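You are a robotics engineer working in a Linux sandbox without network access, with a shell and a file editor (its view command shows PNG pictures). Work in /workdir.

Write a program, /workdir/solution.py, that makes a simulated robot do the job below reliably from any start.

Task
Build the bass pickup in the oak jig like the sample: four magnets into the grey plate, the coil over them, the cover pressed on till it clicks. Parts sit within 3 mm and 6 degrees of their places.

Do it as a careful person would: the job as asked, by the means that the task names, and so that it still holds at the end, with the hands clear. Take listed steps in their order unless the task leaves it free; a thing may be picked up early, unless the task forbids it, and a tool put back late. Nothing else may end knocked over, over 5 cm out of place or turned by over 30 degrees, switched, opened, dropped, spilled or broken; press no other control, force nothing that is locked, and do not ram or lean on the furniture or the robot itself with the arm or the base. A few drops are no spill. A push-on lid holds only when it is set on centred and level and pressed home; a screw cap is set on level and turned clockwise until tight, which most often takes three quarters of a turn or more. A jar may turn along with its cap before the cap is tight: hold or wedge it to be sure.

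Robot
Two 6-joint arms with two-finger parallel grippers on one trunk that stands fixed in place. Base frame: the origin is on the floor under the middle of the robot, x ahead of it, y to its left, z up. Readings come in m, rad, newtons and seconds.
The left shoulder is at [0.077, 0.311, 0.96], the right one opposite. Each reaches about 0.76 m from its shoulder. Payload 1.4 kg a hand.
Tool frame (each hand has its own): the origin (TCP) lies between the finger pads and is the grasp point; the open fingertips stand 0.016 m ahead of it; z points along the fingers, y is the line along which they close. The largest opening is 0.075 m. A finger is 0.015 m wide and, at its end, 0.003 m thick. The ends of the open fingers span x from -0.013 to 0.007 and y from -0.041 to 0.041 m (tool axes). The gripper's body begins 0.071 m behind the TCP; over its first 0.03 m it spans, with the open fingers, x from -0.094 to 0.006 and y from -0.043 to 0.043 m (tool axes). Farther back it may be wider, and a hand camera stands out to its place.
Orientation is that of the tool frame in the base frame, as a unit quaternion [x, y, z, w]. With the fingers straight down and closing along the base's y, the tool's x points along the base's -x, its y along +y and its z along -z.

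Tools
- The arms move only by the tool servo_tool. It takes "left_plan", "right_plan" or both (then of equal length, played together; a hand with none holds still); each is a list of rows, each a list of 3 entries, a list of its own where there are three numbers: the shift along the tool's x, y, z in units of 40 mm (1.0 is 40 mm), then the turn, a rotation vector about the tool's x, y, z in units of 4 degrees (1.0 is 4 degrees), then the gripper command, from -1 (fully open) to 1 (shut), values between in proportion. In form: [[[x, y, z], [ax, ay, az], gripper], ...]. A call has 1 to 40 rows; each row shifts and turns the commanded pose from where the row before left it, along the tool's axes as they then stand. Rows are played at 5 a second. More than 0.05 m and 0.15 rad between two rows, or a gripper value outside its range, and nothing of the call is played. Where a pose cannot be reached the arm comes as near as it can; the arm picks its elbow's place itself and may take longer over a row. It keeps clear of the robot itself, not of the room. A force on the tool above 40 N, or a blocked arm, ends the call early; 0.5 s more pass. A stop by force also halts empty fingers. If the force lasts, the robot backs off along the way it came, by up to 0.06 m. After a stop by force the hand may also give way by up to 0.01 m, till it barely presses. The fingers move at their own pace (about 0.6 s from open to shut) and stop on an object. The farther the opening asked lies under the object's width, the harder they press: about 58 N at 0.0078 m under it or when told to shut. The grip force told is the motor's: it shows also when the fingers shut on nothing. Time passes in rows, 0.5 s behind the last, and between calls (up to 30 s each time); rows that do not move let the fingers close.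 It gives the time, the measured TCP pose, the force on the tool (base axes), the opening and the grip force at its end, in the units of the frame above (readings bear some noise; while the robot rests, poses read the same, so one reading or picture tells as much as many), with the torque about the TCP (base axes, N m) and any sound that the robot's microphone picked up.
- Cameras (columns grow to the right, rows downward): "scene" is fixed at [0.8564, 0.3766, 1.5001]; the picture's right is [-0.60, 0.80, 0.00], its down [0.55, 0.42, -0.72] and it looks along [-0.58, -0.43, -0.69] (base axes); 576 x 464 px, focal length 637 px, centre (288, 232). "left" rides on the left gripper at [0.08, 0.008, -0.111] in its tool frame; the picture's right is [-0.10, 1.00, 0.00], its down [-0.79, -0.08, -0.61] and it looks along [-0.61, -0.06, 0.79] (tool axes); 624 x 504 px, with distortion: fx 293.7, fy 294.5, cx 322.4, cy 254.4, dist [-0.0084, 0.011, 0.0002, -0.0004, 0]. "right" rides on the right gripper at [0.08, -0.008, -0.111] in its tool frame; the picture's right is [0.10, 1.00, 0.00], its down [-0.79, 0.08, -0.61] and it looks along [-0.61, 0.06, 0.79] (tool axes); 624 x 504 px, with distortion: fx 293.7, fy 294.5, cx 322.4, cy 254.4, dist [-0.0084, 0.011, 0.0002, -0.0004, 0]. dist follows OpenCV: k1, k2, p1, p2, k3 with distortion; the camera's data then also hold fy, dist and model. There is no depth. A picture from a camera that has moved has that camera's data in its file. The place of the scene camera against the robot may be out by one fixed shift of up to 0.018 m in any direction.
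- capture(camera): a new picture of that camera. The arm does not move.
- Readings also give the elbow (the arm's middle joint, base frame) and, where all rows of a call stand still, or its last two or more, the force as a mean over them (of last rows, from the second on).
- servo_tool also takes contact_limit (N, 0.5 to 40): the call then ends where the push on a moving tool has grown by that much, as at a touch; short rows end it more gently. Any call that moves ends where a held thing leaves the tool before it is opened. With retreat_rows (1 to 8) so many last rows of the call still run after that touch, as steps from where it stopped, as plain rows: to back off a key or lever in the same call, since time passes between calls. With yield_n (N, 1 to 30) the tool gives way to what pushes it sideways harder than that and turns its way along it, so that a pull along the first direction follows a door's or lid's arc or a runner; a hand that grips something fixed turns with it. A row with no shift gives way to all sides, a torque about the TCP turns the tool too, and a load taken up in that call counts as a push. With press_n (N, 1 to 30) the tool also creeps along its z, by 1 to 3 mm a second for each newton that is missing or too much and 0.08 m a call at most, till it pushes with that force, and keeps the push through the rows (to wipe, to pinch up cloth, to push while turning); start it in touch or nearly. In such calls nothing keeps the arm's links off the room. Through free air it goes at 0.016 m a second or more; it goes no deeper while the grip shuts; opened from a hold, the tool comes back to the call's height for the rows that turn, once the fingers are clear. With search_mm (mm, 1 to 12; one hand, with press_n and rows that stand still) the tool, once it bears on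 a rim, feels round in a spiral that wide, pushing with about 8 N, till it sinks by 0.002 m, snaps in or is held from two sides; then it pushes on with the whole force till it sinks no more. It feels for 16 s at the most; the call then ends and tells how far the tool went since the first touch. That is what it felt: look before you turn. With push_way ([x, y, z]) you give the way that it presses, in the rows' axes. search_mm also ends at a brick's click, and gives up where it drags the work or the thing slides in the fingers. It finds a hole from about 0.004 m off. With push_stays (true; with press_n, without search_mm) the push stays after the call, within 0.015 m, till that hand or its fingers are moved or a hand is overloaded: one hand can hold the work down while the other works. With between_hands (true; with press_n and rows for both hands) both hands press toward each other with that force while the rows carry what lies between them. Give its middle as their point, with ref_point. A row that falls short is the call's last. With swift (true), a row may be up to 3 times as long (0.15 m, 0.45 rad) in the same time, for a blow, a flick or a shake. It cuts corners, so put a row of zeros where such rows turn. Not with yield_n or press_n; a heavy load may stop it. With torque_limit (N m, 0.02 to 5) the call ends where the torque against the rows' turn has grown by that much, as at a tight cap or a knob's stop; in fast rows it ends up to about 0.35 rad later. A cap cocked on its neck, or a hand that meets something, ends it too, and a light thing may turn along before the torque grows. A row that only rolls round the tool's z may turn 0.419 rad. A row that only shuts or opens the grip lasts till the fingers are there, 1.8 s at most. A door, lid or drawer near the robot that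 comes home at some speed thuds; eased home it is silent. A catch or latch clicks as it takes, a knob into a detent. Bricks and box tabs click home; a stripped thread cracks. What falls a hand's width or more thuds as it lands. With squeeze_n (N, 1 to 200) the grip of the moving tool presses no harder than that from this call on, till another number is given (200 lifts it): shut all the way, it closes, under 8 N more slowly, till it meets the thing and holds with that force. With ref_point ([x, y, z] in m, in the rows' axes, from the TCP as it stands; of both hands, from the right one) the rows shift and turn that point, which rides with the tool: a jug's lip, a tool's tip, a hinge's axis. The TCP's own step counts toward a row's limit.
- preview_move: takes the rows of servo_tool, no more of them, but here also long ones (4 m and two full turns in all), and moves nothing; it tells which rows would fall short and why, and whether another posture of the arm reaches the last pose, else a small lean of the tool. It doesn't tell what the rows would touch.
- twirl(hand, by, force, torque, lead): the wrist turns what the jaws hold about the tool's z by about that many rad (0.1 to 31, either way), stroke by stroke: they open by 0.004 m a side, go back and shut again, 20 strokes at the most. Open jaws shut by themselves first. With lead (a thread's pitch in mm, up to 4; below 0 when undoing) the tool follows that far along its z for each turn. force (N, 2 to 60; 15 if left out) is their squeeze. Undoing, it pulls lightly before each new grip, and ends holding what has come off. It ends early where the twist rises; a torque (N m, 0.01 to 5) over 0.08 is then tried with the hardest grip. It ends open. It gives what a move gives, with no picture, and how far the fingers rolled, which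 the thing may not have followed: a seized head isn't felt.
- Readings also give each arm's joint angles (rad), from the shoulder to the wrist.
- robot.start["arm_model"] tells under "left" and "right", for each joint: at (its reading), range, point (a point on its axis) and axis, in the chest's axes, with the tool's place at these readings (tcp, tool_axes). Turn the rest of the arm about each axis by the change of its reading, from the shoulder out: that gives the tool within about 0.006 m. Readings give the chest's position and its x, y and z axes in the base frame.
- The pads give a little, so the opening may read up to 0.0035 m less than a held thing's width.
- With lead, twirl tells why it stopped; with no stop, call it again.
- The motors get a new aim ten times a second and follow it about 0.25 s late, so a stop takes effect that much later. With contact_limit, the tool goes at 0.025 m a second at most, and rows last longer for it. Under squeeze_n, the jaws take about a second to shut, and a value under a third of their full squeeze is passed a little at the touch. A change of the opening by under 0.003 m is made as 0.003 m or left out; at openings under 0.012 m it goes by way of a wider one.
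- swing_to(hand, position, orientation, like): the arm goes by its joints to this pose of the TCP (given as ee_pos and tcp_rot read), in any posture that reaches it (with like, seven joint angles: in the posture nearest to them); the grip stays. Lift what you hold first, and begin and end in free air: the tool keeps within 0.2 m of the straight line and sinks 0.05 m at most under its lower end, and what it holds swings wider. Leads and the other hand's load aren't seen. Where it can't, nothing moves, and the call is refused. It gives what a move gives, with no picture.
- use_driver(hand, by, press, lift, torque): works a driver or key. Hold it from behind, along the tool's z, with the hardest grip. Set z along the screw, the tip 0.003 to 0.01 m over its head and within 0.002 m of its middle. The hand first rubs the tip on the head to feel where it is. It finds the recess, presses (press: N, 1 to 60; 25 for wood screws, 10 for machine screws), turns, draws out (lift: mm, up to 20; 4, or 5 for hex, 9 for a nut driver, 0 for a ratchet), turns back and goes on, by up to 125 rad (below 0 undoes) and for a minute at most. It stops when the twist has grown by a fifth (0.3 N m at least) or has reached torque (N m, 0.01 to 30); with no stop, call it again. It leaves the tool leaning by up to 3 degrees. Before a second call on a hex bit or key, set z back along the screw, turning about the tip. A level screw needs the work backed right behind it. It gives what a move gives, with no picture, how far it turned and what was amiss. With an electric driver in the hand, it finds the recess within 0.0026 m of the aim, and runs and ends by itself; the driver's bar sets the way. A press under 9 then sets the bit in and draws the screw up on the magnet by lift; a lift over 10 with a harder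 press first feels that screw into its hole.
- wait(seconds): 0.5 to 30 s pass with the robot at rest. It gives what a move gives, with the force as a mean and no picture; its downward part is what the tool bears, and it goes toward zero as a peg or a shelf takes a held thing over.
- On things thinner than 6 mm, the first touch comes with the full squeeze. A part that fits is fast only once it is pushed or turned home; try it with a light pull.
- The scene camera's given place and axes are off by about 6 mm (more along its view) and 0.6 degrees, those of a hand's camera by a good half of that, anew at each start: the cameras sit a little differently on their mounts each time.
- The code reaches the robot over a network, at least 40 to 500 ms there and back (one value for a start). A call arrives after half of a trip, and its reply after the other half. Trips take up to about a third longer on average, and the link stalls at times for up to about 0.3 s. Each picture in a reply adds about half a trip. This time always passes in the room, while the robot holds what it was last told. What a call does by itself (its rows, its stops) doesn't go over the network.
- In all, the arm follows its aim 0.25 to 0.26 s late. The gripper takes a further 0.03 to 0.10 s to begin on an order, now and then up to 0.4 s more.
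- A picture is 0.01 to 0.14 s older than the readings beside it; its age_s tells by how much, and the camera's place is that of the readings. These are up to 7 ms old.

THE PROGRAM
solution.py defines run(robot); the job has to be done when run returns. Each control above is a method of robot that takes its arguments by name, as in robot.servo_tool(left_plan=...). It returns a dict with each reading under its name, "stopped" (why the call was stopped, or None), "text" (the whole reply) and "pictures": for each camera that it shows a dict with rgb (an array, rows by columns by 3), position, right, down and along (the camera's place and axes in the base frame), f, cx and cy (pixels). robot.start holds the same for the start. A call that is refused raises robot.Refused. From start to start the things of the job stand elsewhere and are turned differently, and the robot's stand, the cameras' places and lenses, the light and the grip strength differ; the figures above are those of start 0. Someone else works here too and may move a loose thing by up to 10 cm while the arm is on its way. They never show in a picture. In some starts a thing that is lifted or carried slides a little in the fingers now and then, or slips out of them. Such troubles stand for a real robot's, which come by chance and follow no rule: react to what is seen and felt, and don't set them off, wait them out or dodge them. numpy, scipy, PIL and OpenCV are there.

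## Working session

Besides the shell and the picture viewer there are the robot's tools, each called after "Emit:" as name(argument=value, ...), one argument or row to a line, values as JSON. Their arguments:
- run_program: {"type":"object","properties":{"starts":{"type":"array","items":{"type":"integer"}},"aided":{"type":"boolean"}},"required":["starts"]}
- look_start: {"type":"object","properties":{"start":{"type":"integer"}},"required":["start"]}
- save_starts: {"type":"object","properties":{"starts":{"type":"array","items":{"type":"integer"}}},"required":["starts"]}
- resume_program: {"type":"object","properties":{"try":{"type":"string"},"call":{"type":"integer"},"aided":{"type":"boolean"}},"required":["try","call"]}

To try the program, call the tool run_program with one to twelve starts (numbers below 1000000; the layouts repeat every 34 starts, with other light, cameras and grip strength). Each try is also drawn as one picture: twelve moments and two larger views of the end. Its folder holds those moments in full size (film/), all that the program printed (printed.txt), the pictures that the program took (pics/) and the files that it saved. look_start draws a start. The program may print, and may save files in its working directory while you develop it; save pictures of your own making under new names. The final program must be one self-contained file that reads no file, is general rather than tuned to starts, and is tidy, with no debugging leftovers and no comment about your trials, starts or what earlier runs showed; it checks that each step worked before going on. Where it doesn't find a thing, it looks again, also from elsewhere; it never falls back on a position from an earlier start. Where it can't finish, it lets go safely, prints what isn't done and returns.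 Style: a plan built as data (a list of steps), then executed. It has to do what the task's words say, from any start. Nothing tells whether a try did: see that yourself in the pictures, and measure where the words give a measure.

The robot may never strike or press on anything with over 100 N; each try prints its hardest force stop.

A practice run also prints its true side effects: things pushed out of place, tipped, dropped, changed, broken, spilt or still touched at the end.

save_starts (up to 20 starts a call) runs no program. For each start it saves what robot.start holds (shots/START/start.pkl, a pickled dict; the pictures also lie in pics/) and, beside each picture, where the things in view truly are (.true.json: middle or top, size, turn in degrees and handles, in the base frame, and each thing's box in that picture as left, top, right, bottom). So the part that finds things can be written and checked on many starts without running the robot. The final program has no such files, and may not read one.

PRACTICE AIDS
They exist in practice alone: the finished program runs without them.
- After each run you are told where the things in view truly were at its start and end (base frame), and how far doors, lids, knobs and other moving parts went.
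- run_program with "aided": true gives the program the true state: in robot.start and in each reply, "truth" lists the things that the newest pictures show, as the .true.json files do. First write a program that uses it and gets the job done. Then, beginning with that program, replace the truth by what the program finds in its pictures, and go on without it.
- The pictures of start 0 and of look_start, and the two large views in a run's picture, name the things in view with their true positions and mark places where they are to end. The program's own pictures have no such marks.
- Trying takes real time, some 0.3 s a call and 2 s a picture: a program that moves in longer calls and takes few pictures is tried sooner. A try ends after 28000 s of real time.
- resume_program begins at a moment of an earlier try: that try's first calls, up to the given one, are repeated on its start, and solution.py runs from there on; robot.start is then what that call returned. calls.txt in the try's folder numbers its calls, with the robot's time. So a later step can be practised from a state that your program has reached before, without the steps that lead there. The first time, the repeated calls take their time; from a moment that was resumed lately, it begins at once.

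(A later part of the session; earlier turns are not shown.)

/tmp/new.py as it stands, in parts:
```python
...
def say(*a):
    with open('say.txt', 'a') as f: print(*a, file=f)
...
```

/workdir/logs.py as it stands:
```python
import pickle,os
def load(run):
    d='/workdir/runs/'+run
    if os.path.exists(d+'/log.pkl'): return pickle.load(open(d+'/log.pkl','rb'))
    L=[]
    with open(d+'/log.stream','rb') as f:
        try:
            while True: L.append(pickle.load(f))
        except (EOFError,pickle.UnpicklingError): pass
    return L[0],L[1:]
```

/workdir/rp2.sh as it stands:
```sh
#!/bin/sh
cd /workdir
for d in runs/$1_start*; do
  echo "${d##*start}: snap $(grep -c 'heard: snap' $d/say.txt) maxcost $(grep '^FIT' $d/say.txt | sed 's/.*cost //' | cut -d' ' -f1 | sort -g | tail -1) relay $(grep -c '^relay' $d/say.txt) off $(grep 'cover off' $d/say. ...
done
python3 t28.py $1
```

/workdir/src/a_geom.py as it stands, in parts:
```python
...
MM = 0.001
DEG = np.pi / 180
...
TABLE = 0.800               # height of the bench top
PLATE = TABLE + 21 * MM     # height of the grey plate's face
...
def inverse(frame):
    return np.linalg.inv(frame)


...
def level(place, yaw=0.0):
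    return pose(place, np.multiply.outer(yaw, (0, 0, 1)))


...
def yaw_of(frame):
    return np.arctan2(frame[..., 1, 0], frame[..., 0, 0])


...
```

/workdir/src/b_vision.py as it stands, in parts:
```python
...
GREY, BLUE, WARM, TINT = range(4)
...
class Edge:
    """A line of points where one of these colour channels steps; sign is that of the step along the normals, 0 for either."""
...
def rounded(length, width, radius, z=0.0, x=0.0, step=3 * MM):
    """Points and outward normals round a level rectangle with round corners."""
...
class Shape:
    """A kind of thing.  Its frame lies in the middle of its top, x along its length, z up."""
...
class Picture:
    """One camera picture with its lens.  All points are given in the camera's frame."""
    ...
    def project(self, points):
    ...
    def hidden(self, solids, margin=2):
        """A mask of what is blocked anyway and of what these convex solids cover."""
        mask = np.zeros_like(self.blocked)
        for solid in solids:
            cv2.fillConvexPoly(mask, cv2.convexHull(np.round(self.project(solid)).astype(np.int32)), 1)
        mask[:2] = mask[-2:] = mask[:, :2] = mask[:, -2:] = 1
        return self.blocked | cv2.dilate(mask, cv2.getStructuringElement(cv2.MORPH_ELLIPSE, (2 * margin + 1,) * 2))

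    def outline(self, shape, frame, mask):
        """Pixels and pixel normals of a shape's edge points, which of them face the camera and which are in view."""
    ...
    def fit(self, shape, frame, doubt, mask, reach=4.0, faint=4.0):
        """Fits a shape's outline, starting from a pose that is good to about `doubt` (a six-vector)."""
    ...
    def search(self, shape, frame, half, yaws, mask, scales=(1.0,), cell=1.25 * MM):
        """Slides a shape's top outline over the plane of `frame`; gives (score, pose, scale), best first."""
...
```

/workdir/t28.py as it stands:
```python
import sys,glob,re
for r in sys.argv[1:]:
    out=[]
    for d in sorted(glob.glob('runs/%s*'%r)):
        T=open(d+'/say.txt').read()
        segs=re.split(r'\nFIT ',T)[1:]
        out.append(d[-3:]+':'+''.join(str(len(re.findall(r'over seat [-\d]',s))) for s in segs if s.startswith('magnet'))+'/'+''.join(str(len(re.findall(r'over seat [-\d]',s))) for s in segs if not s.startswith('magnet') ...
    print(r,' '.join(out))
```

Emit:
run_program(
  starts=[332,333,334,335,336,337,338,339],
  aided=true,
)

```text
start 332: the program ran to its end; ended at 572 s after 343 calls; force stops 0; side effects: none; picture: runs/043_start332/film.png
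truly, at the start (base frame, m): copper coil middle [0.55, 0.303, 0.806], turned -116.0 degrees; rod magnet middle [0.466, 0.128, 0.81], turned 160.0 degrees; rod magnet middle [0.405, 0.214, 0.81], turned 142.0 degrees; rod magnet middle [0.382, 0.108, 0.81], turned -102.0 degrees; rod magnet middle [0.431, 0.136, 0.81], turned 102.0 degrees; black pickup cover middle [0.42, -0.063, 0.808], turned -44.0 degrees; mounted sample pickup middle [0.53, -0.1, 0.814], turned -90.0 degrees; mahogany offcut middle [0.73, -0.14, 0.822], turned -90.0 degrees; ink pad lid middle [0.635, -0.015, 0.814], turned to -0.0 degrees (shut 0.0, open 115.0); black ink pad middle [0.637, -0.015, 0.806], turned -90.0 degrees; grey bobbin plate middle [0.535, 0.05, 0.817], turned -90.0 degrees
truly, at the end (base frame, m): copper coil middle [0.536, 0.051, 0.827], turned 91.0 degrees; rod magnet middle [0.536, 0.041, 0.826], turned -1.0 degrees; rod magnet middle [0.535, 0.078, 0.826], turned 139.0 degrees; rod magnet middle [0.536, 0.021, 0.826], turned -136.0 degrees; rod magnet middle [0.535, 0.06, 0.826], turned -55.0 degrees; black pickup cover middle [0.536, 0.05, 0.829], turned -89.0 degrees
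truly, parts that move: ink pad lid turns from 0 (shut) to 115 (open) degrees: -0 at the start, -0 to -0 on the way, -0 at the end; control plate volume knob turns from 0 (shut) to 300 (open) degrees: 0 at the start, 0 to 0 on the way, 0 at the end; control plate tone knob turns from 0 (shut) to 300 (open) degrees: 0 at the start, 0 to 0 on the way, 0 at the end

start 333: the program ran to its end; ended at 512 s after 308 calls; force stops 0; side effects: none; picture: runs/043_start333/film.png
truly, at the start (base frame, m): copper coil middle [0.392, -0.05, 0.806], turned 47.0 degrees; rod magnet middle [0.428, 0.076, 0.81], turned -38.0 degrees; rod magnet middle [0.377, 0.125, 0.81], turned 78.0 degrees; rod magnet middle [0.393, 0.041, 0.81], turned 16.0 degrees; rod magnet middle [0.36, 0.227, 0.81], turned 11.0 degrees; black pickup cover middle [0.515, 0.281, 0.808], turned 151.0 degrees; mounted sample pickup middle [0.48, -0.1, 0.814], turned -90.0 degrees; grey bobbin plate middle [0.485, 0.05, 0.817], turned -90.0 degrees; mahogany offcut middle [0.68, -0.14, 0.822], turned -90.0 degrees; ink pad lid middle [0.585, -0.015, 0.814], turned to -0.0 degrees (shut 0.0, open 115.0); black ink pad middle [0.587, -0.015, 0.806], turned -90.0 degrees; rubber stamp middle [0.6, 0.09, 0.839], turned -90.0 degrees
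truly, at the end (base frame, m): copper coil middle [0.485, 0.05, 0.827], turned 89.0 degrees; rod magnet middle [0.486, 0.079, 0.826], turned 173.0 degrees; rod magnet middle [0.485, 0.022, 0.826], turned -124.0 degrees; rod magnet middle [0.486, 0.06, 0.826], turned 37.0 degrees; rod magnet middle [0.486, 0.041, 0.826], turned 27.0 degrees; black pickup cover middle [0.485, 0.05, 0.829], turned 89.0 degrees
truly, parts that move: ink pad lid turns from 0 (shut) to 115 (open) degrees: -0 at the start, -0 to -0 on the way, -0 at the end; control plate volume knob turns from 0 (shut) to 300 (open) degrees: 0 at the start, 0 to 0 on the way, 0 at the end; control plate tone knob turns from 0 (shut) to 300 (open) degrees: 0 at the start, 0 to 0 on the way, 0 at the end

start 334: the program ran to its end; ended at 587 s after 308 calls; force stops 0; side effects: none; picture: runs/043_start334/film.png
truly, at the start (base frame, m): copper coil middle [0.363, 0.079, 0.806], turned -125.0 degrees; rod magnet middle [0.273, -0.105, 0.81], turned 175.0 degrees; rod magnet middle [0.439, -0.002, 0.81], turned 138.0 degrees; rod magnet middle [0.395, 0.207, 0.81], turned 26.0 degrees; rod magnet middle [0.407, 0.009, 0.81], turned -166.0 degrees; black pickup cover middle [0.296, -0.196, 0.808], turned -93.0 degrees; grey bobbin plate middle [0.435, -0.1, 0.817], turned -90.0 degrees; mounted sample pickup middle [0.43, -0.25, 0.814], turned -90.0 degrees; rubber stamp middle [0.55, -0.06, 0.839], turned -90.0 degrees; ink pad lid middle [0.535, -0.165, 0.814], turned to -0.0 degrees (shut 0.0, open 115.0); black ink pad middle [0.537, -0.165, 0.806], turned -90.0 degrees; white index card middle [0.58, 0.26, 0.8], turned -90.0 degrees; maple finish sample middle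 [0.62, 0.12, 0.806], turned -86.0 degrees
truly, at the end (base frame, m): copper coil middle [0.435, -0.098, 0.827], turned -89.0 degrees; rod magnet middle [0.436, -0.09, 0.826], turned 92.0 degrees; rod magnet middle [0.436, -0.128, 0.826], turned -71.0 degrees; rod magnet middle [0.435, -0.071, 0.826], turned 146.0 degrees; rod magnet middle [0.435, -0.109, 0.826], turned -30.0 degrees; black pickup cover middle [0.435, -0.1, 0.829], turned -89.0 degrees; mounted sample pickup middle [0.43, -0.25, 0.814], turned -90.0 degrees
truly, parts that move: ink pad lid turns from 0 (shut) to 115 (open) degrees: -0 at the start, -0 to -0 on the way, -0 at the end; control plate volume knob turns from 0 (shut) to 300 (open) degrees: 0 at the start, 0 to 0 on the way, 0 at the end

start 335: the program ran to its end; ended at 715 s after 429 calls; force stops 0; side effects: none; picture: runs/043_start335/film.png
truly, at the start (base frame, m): copper coil middle [0.425, 0.198, 0.806], turned 144.0 degrees; rod magnet middle [0.428, 0.134, 0.81], turned -70.0 degrees; rod magnet middle [0.31, -0.085, 0.81], turned 15.0 degrees; rod magnet middle [0.427, 0.277, 0.81], turned 38.0 degrees; rod magnet middle [0.425, -0.029, 0.81], turned 20.0 degrees; black pickup cover middle [0.363, -0.04, 0.808], turned 101.0 degrees; grey bobbin plate middle [0.485, 0.05, 0.817], turned -90.0 degrees; mounted sample pickup middle [0.48, -0.1, 0.814], turned -90.0 degrees; rubber stamp middle [0.6, 0.09, 0.839], turned -90.0 degrees; ink pad lid middle [0.585, -0.015, 0.814], turned to -0.0 degrees (shut 0.0, open 115.0); black ink pad middle [0.587, -0.015, 0.806], turned -90.0 degrees
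truly, at the end (base frame, m): copper coil middle [0.485, 0.051, 0.827], turned 90.0 degrees; rod magnet middle [0.485, 0.059, 0.826], turned -165.0 degrees; rod magnet middle [0.486, 0.021, 0.826], turned -76.0 degrees; rod magnet middle [0.486, 0.078, 0.826], turned 31.0 degrees; rod magnet middle [0.486, 0.04, 0.826], turned -17.0 degrees; black pickup cover middle [0.486, 0.049, 0.829], turned 90.0 degrees
truly, parts that move: ink pad lid turns from 0 (shut) to 115 (open) degrees: -0 at the start, -0 to -0 on the way, -0 at the end

start 336: the program ran to its end; ended at 764 s after 425 calls; force stops 0; side effects: none; picture: runs/043_start336/film.png
truly, at the start (base frame, m): copper coil middle [0.445, 0.044, 0.806], turned -94.0 degrees; rod magnet middle [0.631, 0.124, 0.81], turned -1.0 degrees; rod magnet middle [0.426, -0.031, 0.81], turned -107.0 degrees; rod magnet middle [0.523, 0.008, 0.81], turned 58.0 degrees; rod magnet middle [0.514, -0.139, 0.81], turned -37.0 degrees; black pickup cover middle [0.425, -0.12, 0.808], turned -76.0 degrees; mounted sample pickup middle [0.58, -0.2, 0.814], turned -90.0 degrees; grey bobbin plate middle [0.585, -0.05, 0.817], turned -90.0 degrees
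truly, at the end (base frame, m): copper coil middle [0.585, -0.049, 0.827], turned -91.0 degrees; rod magnet middle [0.585, -0.078, 0.826], turned 91.0 degrees; rod magnet middle [0.585, -0.059, 0.826], turned -45.0 degrees; rod magnet middle [0.585, -0.021, 0.826], turned 29.0 degrees; rod magnet middle [0.585, -0.04, 0.826], turned 31.0 degrees; black pickup cover middle [0.585, -0.05, 0.829], turned -91.0 degrees
truly, parts that move: ink pad lid turns from 0 (shut) to 115 (open) degrees: -0 at the start, -0 to -0 on the way, -0 at the end; control plate volume knob turns from 0 (shut) to 300 (open) degrees: 0 at the start, 0 to 0 on the way, 0 at the end; control plate tone knob turns from 0 (shut) to 300 (open) degrees: 0 at the start, 0 to 0 on the way, 0 at the end

start 337: the program ran to its end; ended at 606 s after 364 calls; force stops 0; side effects: none; picture: runs/043_start337/film.png
truly, at the start (base frame, m): copper coil middle [0.325, -0.166, 0.806], turned -150.0 degrees; rod magnet middle [0.449, 0.124, 0.81], turned -170.0 degrees; rod magnet middle [0.335, -0.009, 0.81], turned 10.0 degrees; rod magnet middle [0.303, -0.01, 0.81], turned 100.0 degrees; rod magnet middle [0.303, -0.063, 0.81], turned 73.0 degrees; black pickup cover middle [0.326, 0.033, 0.808], turned 2.0 degrees; mounted sample pickup middle [0.43, -0.2, 0.814], turned -90.0 degrees; grey bobbin plate middle [0.435, -0.05, 0.817], turned -90.0 degrees; ink pad lid middle [0.535, -0.115, 0.814], turned to -0.0 degrees (shut 0.0, open 115.0); black ink pad middle [0.537, -0.115, 0.806], turned -90.0 degrees; rubber stamp middle [0.55, -0.01, 0.839], turned -90.0 degrees; mahogany offcut middle [0.63, -0.24, 0.822], turned -90.0 degrees; maple finish sample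 middle [0.62, 0.17, 0.806], turned -86.0 degrees
truly, at the end (base frame, m): copper coil middle [0.434, -0.049, 0.827], turned -90.0 degrees; rod magnet middle [0.435, -0.078, 0.826], turned -133.0 degrees; rod magnet middle [0.434, -0.041, 0.826], turned -21.0 degrees; rod magnet middle [0.435, -0.022, 0.826], turned 101.0 degrees; rod magnet middle [0.435, -0.059, 0.826], turned -138.0 degrees; black pickup cover middle [0.435, -0.05, 0.829], turned 90.0 degrees; mounted sample pickup middle [0.43, -0.2, 0.814], turned -90.0 degrees
truly, parts that move: ink pad lid turns from 0 (shut) to 115 (open) degrees: -0 at the start, -0 to -0 on the way, -0 at the end; control plate volume knob turns from 0 (shut) to 300 (open) degrees: 0 at the start, 0 to 0 on the way, 0 at the end

start 338: the program ran to its end; ended at 702 s after 386 calls; force stops 0; side effects: none; picture: runs/043_start338/film.png
truly, at the start (base frame, m): copper coil middle [0.359, -0.191, 0.806], turned 49.0 degrees; rod magnet middle [0.404, -0.083, 0.81], turned -107.0 degrees; rod magnet middle [0.374, -0.074, 0.81], turned -12.0 degrees; rod magnet middle [0.383, -0.274, 0.81], turned -109.0 degrees; rod magnet middle [0.524, -0.048, 0.81], turned -8.0 degrees; black pickup cover middle [0.433, 0.028, 0.808], turned -8.0 degrees; mounted sample pickup middle [0.48, -0.3, 0.814], turned -90.0 degrees; grey bobbin plate middle [0.485, -0.15, 0.817], turned -90.0 degrees; ink pad lid middle [0.585, -0.215, 0.814], turned to -0.0 degrees (shut 0.0, open 115.0); black ink pad middle [0.587, -0.215, 0.806], turned -90.0 degrees; rubber stamp middle [0.6, -0.11, 0.839], turned -90.0 degrees; white index card middle [0.63, 0.21, 0.8], turned -90.0 degrees; mahogany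 offcut middle [0.68, -0.34, 0.822], turned -90.0 degrees
truly, at the end (base frame, m): copper coil middle [0.486, -0.148, 0.827], turned -90.0 degrees; rod magnet middle [0.486, -0.14, 0.826], turned -129.0 degrees; rod magnet middle [0.485, -0.121, 0.826], turned 145.0 degrees; rod magnet middle [0.486, -0.159, 0.826], turned 98.0 degrees; rod magnet middle [0.485, -0.178, 0.826], turned -1.0 degrees; black pickup cover middle [0.485, -0.15, 0.829], turned 90.0 degrees; mounted sample pickup middle [0.48, -0.3, 0.814], turned -90.0 degrees; grey bobbin plate middle [0.485, -0.15, 0.817], turned -90.0 degrees
truly, parts that move: ink pad lid turns from 0 (shut) to 115 (open) degrees: -0 at the start, -0 to -0 on the way, -0 at the end; control plate volume knob turns from 0 (shut) to 300 (open) degrees: 0 at the start, 0 to 0 on the way, 0 at the end
the cover is no longer where it was

start 339: the program ran to its end; ended at 527 s after 321 calls; force stops 0; side effects: none; picture: runs/043_start339/film.png
truly, at the start (base frame, m): copper coil middle [0.383, -0.063, 0.806], turned 89.0 degrees; rod magnet middle [0.348, -0.021, 0.81], turned 121.0 degrees; rod magnet middle [0.313, 0.021, 0.81], turned 15.0 degrees; rod magnet middle [0.39, 0.127, 0.81], turned 45.0 degrees; rod magnet middle [0.361, 0.028, 0.81], turned 86.0 degrees; black pickup cover middle [0.458, 0.058, 0.808], turned 47.0 degrees; grey bobbin plate middle [0.485, -0.1, 0.817], turned -90.0 degrees; mounted sample pickup middle [0.48, -0.25, 0.814], turned -90.0 degrees; ink pad lid middle [0.585, -0.165, 0.814], turned to -0.0 degrees (shut 0.0, open 115.0); black ink pad middle [0.587, -0.165, 0.806], turned -90.0 degrees; rubber stamp middle [0.6, -0.06, 0.839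], turned -90.0 degrees
truly, at the end (base frame, m): rod magnet middle [0.486, -0.128, 0.826], turned 105.0 degrees; rod magnet middle [0.486, -0.109, 0.826], turned -29.0 degrees; rod magnet middle [0.486, -0.071, 0.826], turned 84.0 degrees; rod magnet middle [0.485, -0.09, 0.826], turned 49.0 degrees; black pickup cover middle [0.485, -0.1, 0.829], turned 90.0 degrees; mounted sample pickup middle [0.48, -0.25, 0.814], turned -90.0 degrees
truly, parts that move: ink pad lid turns from 0 (shut) to 115 (open) degrees: -0 at the start, -0 to -0 on the way, -0 at the end; control plate volume knob turns from 0 (shut) to 300 (open) degrees: 0 at the start, 0 to 0 on the way, 0 at the end
```

```bash
cd /workdir && ./rp2.sh 043
```

```text
332: snap 1 maxcost 0.44 relay 0 off 1.1  press 23 
333: snap 1 maxcost 0.13 relay 0 off 0.9  press 23 
334: snap 1 maxcost 0.05 relay 0 off 0.5  press 23 
335: snap 1 maxcost 0.27 relay 0 off 0.5  press 23 
336: snap 1 maxcost 2.53 relay 1 off 1.0  press 23 
337: snap 1 maxcost 0.36 relay 0 off 0.2  press 23 
338: snap 1 maxcost 0.09 relay 1 off 0.2  press 23 the cover is no longer where it was;
339: snap 1 maxcost 0.22 relay 0 off 1.3  press 23 
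043 332:2112/11 333:1121/11 334:1111/11 335:2221/42 336:1111/14 337:3111/21 338:1221/101 339:1111/21
```

```bash
cd /workdir && cat x6.py; cat drp.sh; ls -d runs/038* runs/039*; sh drp.sh 038 2>&1 | cut -c1-150 | head -40;  sh drp.sh 039 2>&1 | cut -c1-150 | head -40
```

```text
# ======== DEV drop test
RETRIES = 14
_insert = Job.insert
DROPS = [3]
def insert(self, way, name):
    arm = way.arm
    if name == 'coil' and DROPS[0] > 0:
        DROPS[0] -= 1
        rng = np.random.default_rng(int(abs(self.robot.start['left_ee_pos'][0]) * 1e4) * 7 + DROPS[0])
        toward = np.sign((inverse(self.jig.pose) @ [0, 0, 0, 1])[1])
        for _ in range(20):
            off = level((rng.uniform(-30, 30) * MM, toward * rng.uniform(0, 30) * MM, rng.uniform(19, 40) * MM), rng.uniform(-20, 20) * DEG)
            goal = arm.calibration.joints(self.seat(name) @ off @ way.put.turn @ inverse(arm.load.seat))
            if arm.chain.room(goal) > 0.03: break
        self.travel(arm, goal)
        say('DROP', off[:3, 3] * 1000, yaw_of(off) / DEG)
        arm.play(grip=60 * MM, rest=4)
    return _insert(self, way, name)
Job.insert = insert
for d in runs/$1_*; do echo == $d; awk '/^DROP/{d=1;t=1;print;next} t&&/TRUE coil/{print;t=0;next} d&&/^(askew|relay|TROUBLE|FIT co|hints coil|Trace)/{print}' $d/say.txt | grep -v 'not in the fingers' | sed 's/\(\.[0-9][0-9]\)[0-9]*/\1/g' | cut -c1-${2:-130}; done
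runs/038_start303
runs/038_start304
runs/038_start306
runs/039_start300
runs/039_start301
runs/039_start302
runs/039_start306
== runs/038_start303
DROP [-24.98  26.59  44.84] 11.96
     TRUE coil [354, -83, 806] y-101 t180
hints coil [(2.32, [80.0, 355.0, -87.0])]
FIT coil coil right cost -0.02 -0.08 -0.06 lean 0 yaws 78 89 tilt 0 0 0.03 0.03
DROP [15.78 10.89 36.02] 2.44
     TRUE coil [371, -37, 806] y-80 t0
hints coil [(2.2, [100.0, 373.0, -41.0])]
FIT coil coil right cost 0.19 -0.05 -0.11 lean -15 yaws 99 89 tilt 0 0 0.03 0.03
DROP [-24.76  28.53  45.56] 16.87
     TRUE coil [379, -91, 806] y-106 t0
hints coil [(2.39, [72.0, 381.0, -95.0])]
FIT coil coil right cost 1.05 0.67 -0.11 lean -35 yaws 73 89 tilt 0 0 0.03 0.03
FIT cover cover right cost -0.09 -0.09 -0.06 lean 0 yaws 1 89 tilt 0 0 0.04 0.04
== runs/038_start304
DROP [15.78 10.89 36.02] 2.44
     TRUE coil [420, -140, 806] y-105 t180
hints coil [(2.16, [72.0, 417.0, -151.0])]
FIT coil coil right cost 0.09 0.09 -0.09 lean -5 yaws 72 88 tilt 0 0 0.03 0.03
DROP [-24.76  28.53  45.56] 16.87
     TRUE coil [412, -182, 806] y-128 t0
hints coil [(2.17, [48.0, 407.0, -193.0])]
FIT coil coil right cost 0.12 -0.07 -0.11 lean -15 yaws 50 88 tilt 0 0 0.03 0.03
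DROP [-23.94  33.68  42.64] 5.79
     TRUE coil [422, -162, 806] y-81 t180
hints coil [(2.25, [96.0, 418.0, -173.0])]
FIT coil coil right cost -0.01 -0.05 -0.09 lean -5 yaws 97 88 tilt 0 0 0.03 0.03
FIT cover cover right cost 0.01 -0.03 -0.10 lean -10 yaws -10 88 tilt 0 0 0.04 0.04
== runs/038_start306
DROP [-16.92   9.    41.56] 6.56
     TRUE coil [496, -22, 819] y127 t23
hints coil [(0.8, [120.0, 497.0, -36.0])]
relay 2.42 1.42 right 0.00 lean 0 [ 0.  9. -2.] -7.97 [ 0.38 -0.07  0.81]
TROUBLE the coil is no longer where it was
relay 2.30 1.28 left 0.00 lean -30 [ 0.   -9.    0.33] 0.0 [0.4  0.   0.81]
FIT coil coil right cost 1.68 -0.06 0.29 lean -35 yaws 90 88 tilt 0 -4 0.03 0.03
hints coil [(1.92, [112.0, 447.0, 10.0])]
FIT coil coil right cost 2.07 -0.04 0.28 lean -35 yaws 113 88 tilt 0 -4 0.03 0.03
DROP [ 5.06  4.89 41.91] -7.46
     TRUE coil [464, 21, 806] y112 t0 magnet [536, -9, 826] y-23 t0 magnet [536, 29, 826] y-76 t0
== runs/039_start300
DROP [ 7.04  8.8  19.3 ] 8.02
     TRUE coil [364, -117, 806] y-80 t180 magnet [435, -129, 826] y-71 t0
hints coil [(2.2, [100.0, 355.0, -123.0])]
FIT coil coil right cost -0.08 -0.08 -0.08 lean 5 yaws 98 88 tilt 0 0 0.03 0.03
DROP [ 7.83 27.94 38.36] -7.20
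     TRUE coil [342, -86, 806] y-84 t0
hints coil [(2.06, [96.0, 334.0, -92.0])]
FIT coil coil right cost 0.07 -0.05 0.06 lean 20 yaws 94 -92 tilt 0 0 0.03 0.03
DROP [-27.5   17.06  30.32] -9.68
     TRUE coil [379, -114, 806] y112 t0 magnet [435, -91, 826] y89 t0 magnet [438, -111, 827] y-29 t18
hints coil [(2.19, [108.0, 372.0, -120.0])]
TROUBLE not to be seen: magnet
TROUBLE no magnet is at hand
TROUBLE not to be seen: magnet
TROUBLE no magnet is at hand
TROUBLE not to be seen: magnet
TROUBLE no magnet is at hand
TROUBLE not to be seen: magnet
TROUBLE no magnet is at hand
TROUBLE not to be seen: magnet
TROUBLE no magnet is at hand
TROUBLE not to be seen: magnet
TROUBLE no magnet is at hand
TROUBLE not to be seen: magnet
TROUBLE no magnet is at hand
TROUBLE not to be seen: magnet
TROUBLE no magnet is at hand
TROUBLE not to be seen: magnet
TROUBLE no magnet is at hand
TROUBLE not to be seen: magnet
TROUBLE no magnet is at hand
TROUBLE not to be seen: magnet
TROUBLE no magnet is at hand
TROUBLE not to be seen: magnet
TROUBLE no magnet is at hand
TROUBLE not to be seen: magnet
TROUBLE no magnet is at hand
TROUBLE not to be seen: magnet
TROUBLE no magnet is at hand
```

```bash
cd /workdir && for d in runs/039_start30[126]; do echo $d; grep -n "TRUE coil" $d/say.txt | grep -E "coil \[[^]]*\] y-?[0-9]+ t(8[0-9]|9[0-9])" | head -2 | cut -c1-100; grep -n "^DROP" $d/say.txt; grep -n "^hints coil\|^askew" $d/say.txt | tail -4 | cut -c1-160; done; ls runs/039_start301/pics | tail -3; cat crop.py
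```

```text
runs/039_start301
579:     TRUE coil [404, 36, 812] y119 t90 magnet [485, 41, 826] y-52 t0 magnet [485, 60, 826] y-18 
570:DROP [16.66  8.17 37.75] 11.986560733589652
3453:hints coil [(0.45, [116.0, 404.0, 24.0])]
3470:hints coil []
3471:askew coil [0.85 0.86 1.66 1.67 2.53] [array([ 28.7,   0.2,  88.1, 458.6,  37. , 827.2])]
3493:askew found [ 31.1  -6.1  94.3 447.8  42.9 842.6]
runs/039_start302
749:     TRUE coil [532, -22, 812] y-90 t90
740:DROP [22.66  7.49 23.84] -7.272806875928328
5034:askew coil [0.84 1.59 1.65 1.66 1.67] [array([  1.2,   2.5,  88. , 517.8, -16.3, 815.7])]
5069:hints coil [(1.38, [92.0, 530.0, -13.0])]
5085:hints coil [(0.15, [88.0, 546.0, 3.0])]
5086:askew coil [1.63 1.65 1.65 1.66 1.67] [array([  1.2,   2.6,  88.1, 517.9, -15.7, 815.7])]
runs/039_start306
554:DROP [-6.33 29.97 35.54] -0.31226489936846846
644:DROP [14.47 29.25 24.88] -8.592135948954196
741:DROP [-13.21  11.39  19.6 ] -19.079779561449758
586:hints coil [(1.79, [80.0, 430.0, -13.0])]
676:hints coil [(1.83, [80.0, 466.0, 17.0])]
774:hints coil [(2.07, [72.0, 462.0, -12.0])]
857:hints coil [(1.77, [100.0, 466.0, -17.0])]
996_right.png
998_right.json
998_right.png
import sys,numpy as np,cv2
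from logs import load
G={};exec(open('src/a_geom.py').read()+open('src/b_vision.py').read(),G)
# crop.py out cols half scale run:call ...  (centred on the true cover/plate)
tiles=[];cache={}
half,scale=int(sys.argv[3]),float(sys.argv[4])
for a in sys.argv[5:]:
    run,i=a.split(':');i=int(i)
    if run not in cache: cache={run:load(run)}
    st,L=cache[run]
    while L[i-1][0]!='capture': i-=1
    r=L[i-1][2];p=list(r['pictures'].values())[0]
    t=[t for t in r['truth'] if t['name']=='black pickup cover']
    if t:
        d=np.array(t[0]['centre'])-p['position'];z=d@p['along'];c=np.array([p['cx']+p['f']*(d@p['right'])/z,p['cy']+p['f']*(d@p['down'])/z])
        rgb=p['rgb'].astype(float);w=(rgb[...,0]-rgb[...,2]>55);yy,xx=np.mgrid[:w.shape[0],:w.shape[1]]
        for _ in range(3):
            m=w&(np.hypot(xx-c[0],yy-c[1])<95);c=np.array([xx[m].mean(),yy[m].mean()]) if m.any() else c
        c=c.astype(int);lab='%s %d %s'%(run[-3:],i,np.round(np.array(t[0]['centre'])*1000).astype(int).tolist())
    else: c=(312,170);lab='%s %d'%(run[-3:],i)
    im=cv2.copyMakeBorder(np.ascontiguousarray(p['rgb']),half,half,half,half,0)[c[1]:c[1]+2*half,c[0]:c[0]+2*half]
    im=cv2.resize(im,None,fx=scale,fy=scale,interpolation=cv2.INTER_CUBIC);cv2.putText(im,lab,(4,16),0,0.5,(255,0,0),1);tiles.append(im)
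n=int(sys.argv[2]);tiles+=[tiles[0]*0]*(-len(tiles)%n)
cv2.imwrite('view/%s.png'%sys.argv[1],np.vstack([np.hstack(tiles[k:k+n]) for k in range(0,len(tiles),n)])[...,::-1])
```

```bash
cd /workdir && sed -n 570,625p runs/039_start301/say.txt | grep -E "capture|hints|askew|TROUB" | cut -c1-120; echo; sed -n 740,800p runs/039_start302/say.txt | grep -E "capture|hints|askew|TROUB" | cut -c1-120; python3 - <<'E'
import cv2,numpy as np,glob,re
tiles=[]
for run,line in (('039_start301',570),('039_start302',740)):
    L=open('runs/%s/say.txt'%run).read().split('\n')[line:line+120]
    caps=[re.match(r'\s*#(\d+) capture (\w+)',l).groups() for l in L if re.match(r'\s*#(\d+) capture',l)][:5]
    for n,h in (caps[0],caps[2],caps[3]):
        f=glob.glob('runs/%s/pics/*%s_%s.png'%(run,'%03d'%int(n),h))
        print(run,n,f)
        if f: tiles.append(cv2.imread(f[0])[:370,80:540])
cv2.imwrite('view/side.png',np.vstack([np.hstack(tiles[:3]),np.hstack(tiles[3:6])]))
E
```

```text
TROUBLE the coil is not in the fingers
   #225 capture left
   #227 capture left
   #229 capture left
   #231 capture left
hints coil []
askew coil [0 0 0 0 0] [array([ 13.7,   4.9,  85.8, 465.2,  18.4, 823.4])]
   #235 capture right
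   #237 capture right
   #239 capture right
   #241 capture right

TROUBLE the coil is not in the fingers
   #307 capture right
   #309 capture right
   #311 capture right
hints coil [(0.48, [92.0, 522.0, -14.0])]
   #313 capture right
   #315 capture right
hints coil [(0.2, [92.0, 544.0, -15.0])]
askew coil [0.  0.  0.  0.  0.8] [array([ 24.9,   0.1,  90.9, 549.2, -62.8, 825.3])]
   #317 capture right
   #319 capture right
   #321 capture right
   #323 capture right
039_start301 225 ['runs/039_start301/pics/225_left.png']
039_start301 229 []
039_start301 231 ['runs/039_start301/pics/1231_left.png']
039_start302 307 ['runs/039_start302/pics/307_right.png']
039_start302 311 []
039_start302 313 []Traceback (most recent call last):
  File "<stdin>", line 10, in <module>
    return _nx.concatenate(arrs, 1, dtype=dtype, casting=casting)
           ~~~~~~~~~~~~~~~^^^^^^^^^^^^^^^^^^^^^^^^^^^^^^^^^^^^^^^
ValueError: need at least one array to concatenate
```

View /workdir/view/side.png

```text
The path /workdir/view/side.png does not exist. Please provide a valid path.
```

```bash
cd /workdir && cat logs.py | head -20; cat > side.py <<'E'
import cv2,numpy as np
from logs import load
tiles=[]
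for run,calls in (('039_start301',(225,229,237)),('039_start302',(307,313,319))):
    st,L=load(run)
    for n in calls:
        p=list(L[n-1][2]['pictures'].values())[0]
        tiles.append(p['rgb'][:370,80:540,::-1])
    del L
cv2.imwrite('view/side.png',np.vstack([np.hstack(tiles[:3]),np.hstack(tiles[3:6])]))
E
python3 side.py
```

```text
import pickle,os
def load(run):
    d='/workdir/runs/'+run
    if os.path.exists(d+'/log.pkl'): return pickle.load(open(d+'/log.pkl','rb'))
    L=[]
    with open(d+'/log.stream','rb') as f:
        try:
            while True: L.append(pickle.load(f))
        except (EOFError,pickle.UnpicklingError): pass
    return L[0],L[1:]
```

View /workdir/view/side.png

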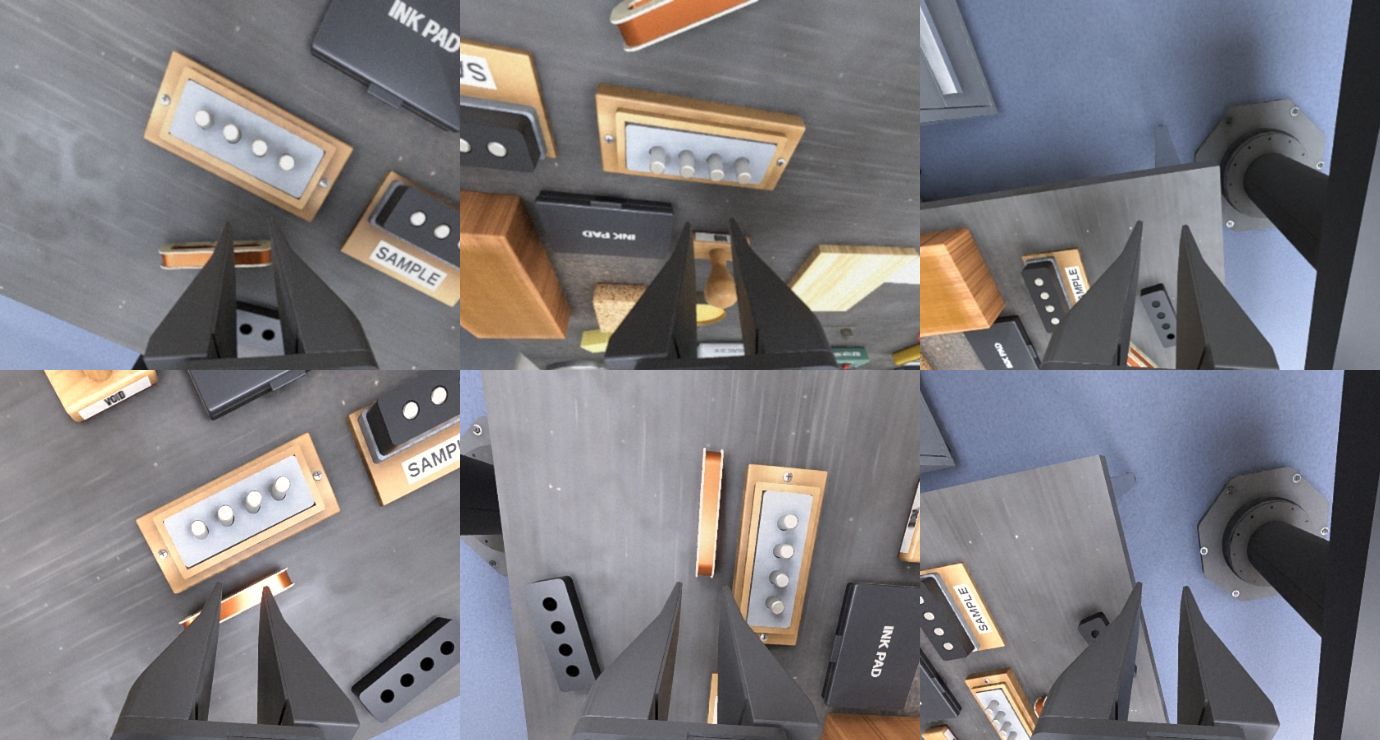

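```bash
cd /workdir && cat replay.py; cat devtail.py; cat mk.sh; sed -n 570,580p runs/039_start301/say.txt | cut -c1-110;  sed -n 740,750p runs/039_start302/say.txt | cut -c1-110; sed -n '219,226p' runs/039_start301/calls.txt | cut -c1-100
```

```text
import sys,pickle,os,time,runpy
run=sys.argv[1];sys.path.insert(0,'/workdir');from logs import load;st,L=load(run)
class End(BaseException): pass
class Fake:
    class Refused(Exception): pass
    start=st;i=0
    def __getattr__(s,name):
        def call(**kw):
            if s.i>=len(L) or (len(sys.argv)>2 and s.i>=int(sys.argv[2])): raise End('log ends')
            n,k,r=L[s.i];s.i+=1
            if n!=name: raise End(f'diverged at {s.i}: {n} vs {name}')
            if isinstance(r,str): raise s.Refused(r)
            return r
        return call
RP='/workdir/rp'+os.environ.get('RP','');os.makedirs(RP,exist_ok=True);os.chdir(RP)
if os.path.exists('say.txt'): os.remove('say.txt')
G={'__name__':'sol'};exec(compile(open('/workdir/solution.py').read(),'/workdir/solution.py','exec'),G)
JOBS=[]
_i=G['Job'].__init__
def init(s,r): _i(s,r);JOBS.append(s)
G['Job'].__init__=init
LAST=[];_ob=G["Lookout"].observe
def ob(s,*a,**k):
    v=_ob(s,*a,**k);LAST.append(v);del LAST[:-6];return v
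G["Lookout"].observe=ob
t=time.time()
try: G['_run'](G['Tap'](Fake()))
except End as e: print(e)
except G['Trouble'] as e: print('Trouble',e)
print('cpu',round(time.time()-t,1));job=JOBS[0]
if len(sys.argv)>3: globals().update({k:v for k,v in G.items() if not k.startswith('__')});exec(open('/workdir/'+sys.argv[3]).read())

# ======== DEV ONLY
import pickle, traceback
np.set_printoptions(precision=2, suppress=True, linewidth=220)
def say(*a):
    with open('say.txt', 'a') as f: print(*a, file=f)
class Tap:
    def __init__(s, robot): s._r = robot; s.start = robot.start; s.Refused = robot.Refused; s.log = []; s.f = open("log.stream", "wb"); pickle.dump(robot.start, s.f); s.known = set(); s.first = set()
    def __getattr__(s, name):
        def call(**kw):
            try: r = getattr(s._r, name)(**kw)
            except s.Refused as e:
                s.log.append(pickle.dump((name, kw, "Refused: %s" % e), s.f)); say('   REFUSED', name, e); raise
            s.log.append(pickle.dump((name, kw, r), s.f)); s.f.flush()
            if name != 'capture':
                h = kw.get('hand') or ('left' if 'left_plan' in kw else 'right')
                extra = [k + ': ' + str(v) for k, v in r.items() if k not in ('text', 'truth', 'pictures', 'stopped', 'time') and not k.startswith(('left_', 'right_', 'chest')) and 'allow a turn' not in k]
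                say('   #%d t=%.1f %s %s' % (len(s.log), r.get('time', -1), name[:5], h[0]), len(kw.get(h + '_plan', [])), {k: (np.round(np.array(v, float), 2).tolist()) for k, v in kw.items() if k not in ('left_plan', 'right_plan', 'hand', 'position', 'orientation', 'like')} or '',
                    r.get(h + '_ee_pos'), 'F', r.get(h + '_force'), 'op', r.get(h + '_opening'), r.get(h + '_gripper_force'), (r.get('stopped') or '')[:70], *[e[:80] for e in extra])
            else: say('   #%d capture %s' % (len(s.log), kw['camera']))
            now = {'%s %s y%d t%d' % (t['name'].split()[-1], [round(c * 1000) for c in t['centre']], t['yaw'], t['tilt']) for t in r.get('truth', []) if t['name'] in ('rod magnet', 'copper coil', 'black pickup cover', 'grey bobbin plate')}
            if name == 'capture' and now - s.known: say('     TRUE', *sorted(now - s.known)); s.known = {k for k in s.known if k in now or len(s.log) < 25} | now | s.first; s.first |= now if len(s.log) < 25 else set()
            return r
        return call
_accept = World.accept
def accept(self, view, thing, sighting, *a):
    c = self.cost; pre = as_six(inverse(sighting.pose) @ inverse(view.camera) @ thing.pose) * 1000
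    ok = _accept(self, view, thing, sighting, *a)
    say('      ', thing.shape.name, 'seen %.2f found %.2f' % (sighting.seen, sighting.found), 'ok' if ok else 'REJECTED', 'dc %.1f' % (self.cost - c), pre.round(1), (thing.state * [57.3, 57.3, 57.3, 1000, 1000, 1000])[thing.free].round(1))
    return ok
World.accept = accept
_run = run
def run(robot):
    tap = Tap(robot)
    try: _run(tap)
    except Exception: say(traceback.format_exc()); print(traceback.format_exc()[-90:])
cd /workdir; cat src/[a-g]_*.py "$@" devtail.py > solution.py; python3 -m py_compile solution.py
DROP [16.66  8.17 37.75] 11.986560733589652
   #219 t=500.0 servo l 4  [0.4763, 0.0726, 0.8736] F [-5.3, 2.3, -1.8] op 0.0597 0.1 
   #220 t=501.1 swing l 0  [0.4766, 0.0731, 0.8738] F [0.3, 0.5, -0.8] op 0.0597 0.1 
TROUBLE the coil is not in the fingers
   #221 t=502.1 swing l 0  [0.4766, 0.0731, 0.8737] F [-1.2, 1.4, -0.5] op 0.0597 0.1 
   #222 t=503.8 servo l 4  [0.4766, 0.0731, 0.8737] F [-1.7, 0.2, -0.1] op 0.0597 0.1 
   #223 t=506.1 servo l 7  [0.476, 0.0739, 0.8984] F [-1.2, 0.9, -3.4] op 0.0597 0.1 
   #224 t=510.5 servo l 16  [0.4465, 0.0251, 0.8871] F [3.9, -5.0, 0.1] op 0.0196 0.0 
   #225 capture left
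     TRUE coil [404, 36, 812] y119 t90 magnet [485, 41, 826] y-52 t0 magnet [485, 60, 826] y-18 t0
       jig seen 0.72 found 0.98 ok dc 5.4 [-10.3 -17.8  -1.7  -0.    0.7  -1.1] [ 88.5 489.1  37.9]
DROP [22.66  7.49 23.84] -7.272806875928328
   #301 t=549.6 servo r 4  [0.5717, -0.0325, 0.8652] F [0.2, 0.2, 0.0] op 0.0603 0.0 
   #302 t=550.3 swing r 0  [0.5716, -0.0322, 0.865] F [-4.1, -1.2, -0.4] op 0.0603 0.0 
TROUBLE the coil is not in the fingers
   #303 t=551.1 swing r 0  [0.5716, -0.0322, 0.8652] F [1.1, 0.3, -0.8] op 0.0603 0.1 
   #304 t=552.5 servo r 4  [0.5716, -0.0322, 0.8651] F [1.2, 0.0, 0.1] op 0.0603 0.0 
   #305 t=554.4 servo r 7  [0.5718, -0.0323, 0.8936] F [-4.6, -1.4, -2.5] op 0.0603 0.0 
   #306 t=559.1 servo r 19  [0.5325, -0.0194, 0.8886] F [-3.8, -4.1, -0.3] op 0.0203 0.1 
   #307 capture right
     TRUE coil [532, -22, 812] y-90 t90
       jig seen 0.72 found 1.00 ok dc -21.9 [-23.8  -5.5   1.9   0.1  -0.1  -0.5] [ 90.9 579.1 -41.6]
219 500.0 s servo_tool
220 501.1 s swing_to
221 502.1 s swing_to
222 503.8 s servo_tool
223 506.1 s servo_tool
224 510.5 s servo_tool
225 510.9 s capture
226 520.4 s servo_tool
```

```bash
cd /workdir && cp -r src old/src_042 && sh mk.sh x6.py && cat > grab.py <<'E'
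import pickle
out=[]
for v in ALLV:
    if v[0]>int(os.environ['FROM']):
        w=v[1];out.append(dict(i=v[0],data=list(L[v[0]-1][2]['pictures'].values())[0],blocked=w.picture.blocked,camera=w.camera,truth=L[v[0]-1][2].get('truth',[])))
pickle.dump((job.jig.pose,out),open('/workdir/edge_%s.pkl'%run[-3:],'wb'));print(len(out),[o['i'] for o in out])
E
sed -i 's/    v=_ob(s,\*a,\*\*k);LAST.append(v);del LAST\[:-6\];return v/    v=_ob(s,*a,**k);LAST.append(v);del LAST[:-6]\n    if os.environ.get("FROM"): ALLV.append((s.robot._r.i,v))\n    return v/; s/^LAST=\[\];/ALLV=[];LAST=[];/' replay.py
(FROM=222 RP=A python3 replay.py 039_start301 290 grab.py 2>&1 | tail -4) & (FROM=304 RP=B python3 replay.py 039_start302 370 grab.py 2>&1 | tail -4); wait
```

```text
    if len(sys.argv)>3: globals().update({k:v for k,v in G.items() if not k.startswith('__')});exec(open('/workdir/'+sys.argv[3]).read())
                                                                                               ~~~~^^^^^^^^^^^^^^^^^^^^^^^^^^^^^^^^^^^^^^
  File "<string>", line 6, in <module>
TypeError: 'function' object is not subscriptable
    if len(sys.argv)>3: globals().update({k:v for k,v in G.items() if not k.startswith('__')});exec(open('/workdir/'+sys.argv[3]).read())
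                                                                                               ~~~~^^^^^^^^^^^^^^^^^^^^^^^^^^^^^^^^^^^^^^
  File "<string>", line 6, in <module>
TypeError: 'function' object is not subscriptable
```

```bash
cd /workdir && sed -i 's/%run\[-3:\]/%sys.argv[1][-3:]/' grab.py
(FROM=222 RP=A python3 replay.py 039_start301 290 grab.py 2>&1 | tail -4) & (FROM=304 RP=B python3 replay.py 039_start302 370 grab.py 2>&1 | tail -4); wait
```

```text
the coil is not in the fingers
diverged at 331: capture vs servo_tool
cpu 77.8
12 [307, 309, 311, 313, 315, 317, 319, 321, 323, 325, 327, 329]
no coil is at hand
diverged at 272: servo_tool vs swing_to
cpu 84.4
20 [225, 227, 229, 231, 235, 237, 239, 241, 245, 247, 249, 251, 255, 257, 259, 261, 265, 267, 269, 271]
```

```bash
cd /workdir && cat > t42.py <<'E'
import pickle,sys
say=lambda *a:None
exec(open('src/a_geom.py').read()+open('src/b_vision.py').read())
np.set_printoptions(precision=1,suppress=True,linewidth=200)
exec(open('edgeshape.py').read())
tiles=[]
for run in ('301','302'):
    jig,V=pickle.load(open('edge_%s.pkl'%run,'rb'))
    T=[t for v in V for t in v['truth'] if t['name']=='copper coil'][0]
    P=[t for v in V for t in v['truth'] if t['name']=='grey bobbin plate'][0]
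    jf=level((*P['centre'][:2],PLATE),P['yaw']%180*DEG)
    true=jig@inverse(jf)@level((*T['centre'][:2],TABLE+25*MM),T['yaw']*DEG)
    for v in V:
        p=Picture(v['data']);p.blocked=v['blocked'];mask=p.hidden([]);cam=v['camera']
        fr=inverse(cam)@true
        _,_,facing,vis=p.outline(S,fr,mask)
        region=level((*jig[:2,3]+[-0.06,0.03],TABLE+S.size[2]))
        res=[]
        for score,frame,_ in p.search(S,inverse(cam)@region,(0.22,0.35),np.arange(0,180,4)*DEG,mask)[:14]:
            if score>0.45 and np.linalg.norm(frame[:3,3])<0.45:
                s=p.fit(S,frame,np.array([0.015]*3+[2*MM]*3),mask)
                d=(inverse(true)@cam@s.pose)
                res.append((score*s.found**2*s.seen,score,s.found,d[:2,3]*1000,(yaw_of(d)/DEG+90)%180-90,s.pose))
        res.sort(key=lambda r:-r[0])
        good=[r for r in res if abs(r[3][0])<15 and abs(r[3][1])<9];bad=[r for r in res if not(abs(r[3][0])<15 and abs(r[3][1])<9)]
        print(run,v['i'],'vis %.2f d %.2f'%(vis.sum()/facing.sum(),np.linalg.norm(fr[:3,3])),*['GOOD r%.2f s%.2f f%.2f %s %.0f'%r[:5] for r in good[:1]],*['bad r%.2f f%.2f %s'%(r[0],r[2],r[3].round()) for r in bad[:1] if r[0]>0.15])
        if vis.sum()/facing.sum()>0.5 and np.linalg.norm(fr[:3,3])<0.33:
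            f=good[0][5] if good else fr
            c=p.project(fr[:3,3]).astype(int);im=cv2.copyMakeBorder(np.ascontiguousarray(p.rgb),75,75,75,75,0)[c[1]:c[1]+150,c[0]:c[0]+150]
            im=cv2.resize(im,None,fx=2,fy=2,interpolation=cv2.INTER_CUBIC)
            px,_,_,vi=p.outline(S,f,mask)
            for q in px[vi]: cv2.circle(im,tuple(np.round((q-c+75+0.5)*2-0.5).astype(int)),1,(0,255,0) if good else (255,0,255),-1)
            cv2.putText(im,str(v['i']),(4,16),0,0.5,(255,0,0),1);tiles.append(im)
tiles=tiles[:12];tiles+=[tiles[0]*0]*(-len(tiles)%4)
cv2.imwrite('view/edge.png',np.vstack([np.hstack(tiles[k:k+4]) for k in range(0,len(tiles),4)])[...,::-1])
E
cat > edgeshape.py <<'E'
S = Shape("coil on its edge", (85 * MM, 12 * MM, 25 * MM), 1 * MM, 0.55, [
    Edge(*rounded(76 * MM, 9 * MM, 1 * MM), [WARM], -1)])
E
python3 t42.py | grep -v "vis 0.0.*[0-9]$"
```

```text
301 225 vis 0.69 d 0.21 GOOD r0.26 s0.85 f0.70 [-1. -0.] -0 bad r0.19 f0.52 [-132.   -4.]
301 227 vis 1.00 d 0.23 GOOD r0.26 s0.69 f0.62 [1.8 0.2] 1 bad r0.38 f0.71 [  3. -16.]
301 229 vis 0.48 d 0.16 GOOD r0.01 s0.79 f0.14 [-0.5 -1.7] -5 bad r0.43 f0.81 [ 113. -247.]
301 231 vis 1.00 d 0.23 GOOD r0.79 s0.92 f0.92 [-3.1  0.3] -1
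301 237 vis 0.10 d 0.44 bad r0.27 f0.75 [-170.   26.]
301 239 vis 0.56 d 0.35 GOOD r0.34 s0.68 f0.96 [-2.   1.2] -1 bad r0.54 f0.83 [-157.   26.]
301 241 vis 1.00 d 0.37 GOOD r0.75 s0.88 f0.92 [-5.5  0.5] -0 bad r0.55 f0.83 [-147.    9.]
301 245 vis 0.00 d 0.41 bad r0.17 f0.54 [ 116. -333.]
301 247 vis 0.00 d 0.43 bad r0.72 f0.94 [ 142. -267.]
301 249 vis 0.81 d 0.34 GOOD r0.72 s0.89 f0.96 [ 6.9 -0.2] 1 bad r0.64 f0.96 [ 101. -240.]
301 251 vis 1.00 d 0.33 GOOD r0.62 s0.82 f0.87 [ 7.3 -0.3] -0 bad r0.53 f0.85 [-112.   17.]
301 255 vis 0.17 d 0.44 bad r0.19 f0.66 [-205.   37.]
301 257 vis 0.77 d 0.36 GOOD r0.63 s0.90 f0.89 [-7.1  0. ] -1 bad r0.67 f0.98 [-1. 16.]
301 259 vis 0.00 d 0.32 bad r0.54 f0.81 [-141.    5.]
301 261 vis 1.00 d 0.29 GOOD r0.03 s0.59 f0.23 [ 0.2 -2.4] 6 bad r0.54 f0.83 [-155.   13.]
301 265 vis 0.08 d 0.37 bad r0.43 f0.79 [  98. -258.]
301 267 vis 1.00 d 0.34 GOOD r0.84 s0.88 f0.98 [7.4 0.3] -0 bad r0.56 f0.87 [-121.   30.]
301 269 vis 0.65 d 0.30 bad r0.78 f0.96 [  90. -252.]
301 271 vis 1.00 d 0.28 GOOD r0.01 s0.55 f0.15 [ 2.1 -7.2] 14 bad r0.50 f0.92 [-148.    9.]
302 307 vis 0.52 d 0.20 bad r0.25 f0.71 [ -2. 144.]
302 309 vis 1.00 d 0.20 GOOD r0.74 s0.91 f0.90 [ 7.5 -0.7] 1 bad r0.36 f0.89 [-109.  183.]
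302 311 vis 1.00 d 0.16 GOOD r0.40 s0.71 f0.75 [-11.6  -1.4] 1 bad r0.53 f0.83 [137.  -6.]
302 313 vis 1.00 d 0.21
302 315 vis 1.00 d 0.21 bad r0.47 f0.79 [  7. -17.]
302 317 vis 0.00 d 0.41 bad r0.15 f0.60 [197.  15.]
302 319 vis 0.00 d 0.45 bad r0.53 f0.85 [197.   2.]
302 321 vis 0.13 d 0.40 bad r0.53 f0.83 [162.  20.]
302 323 vis 1.00 d 0.35 GOOD r0.82 s0.88 f0.96 [ 3.  -0.2] 0 bad r0.56 f0.85 [169.   5.]
302 325 vis 1.00 d 0.21
302 327 vis 1.00 d 0.21 bad r0.53 f0.83 [  6. -17.]
302 329 vis 1.00 d 0.25 GOOD r0.84 s0.91 f0.96 [ 0.8 -0.2] 1 bad r0.51 f0.86 [-17.  -0.]<string>:380: RuntimeWarning: divide by zero encountered in log
<string>:380: RuntimeWarning: invalid value encountered in log
<string>:383: RuntimeWarning: invalid value encountered in multiply
<string>:383: RuntimeWarning: invalid value encountered in add
<string>:383: RuntimeWarning: invalid value encountered in divide
<string>:384: RuntimeWarning: invalid value encountered in divide
```

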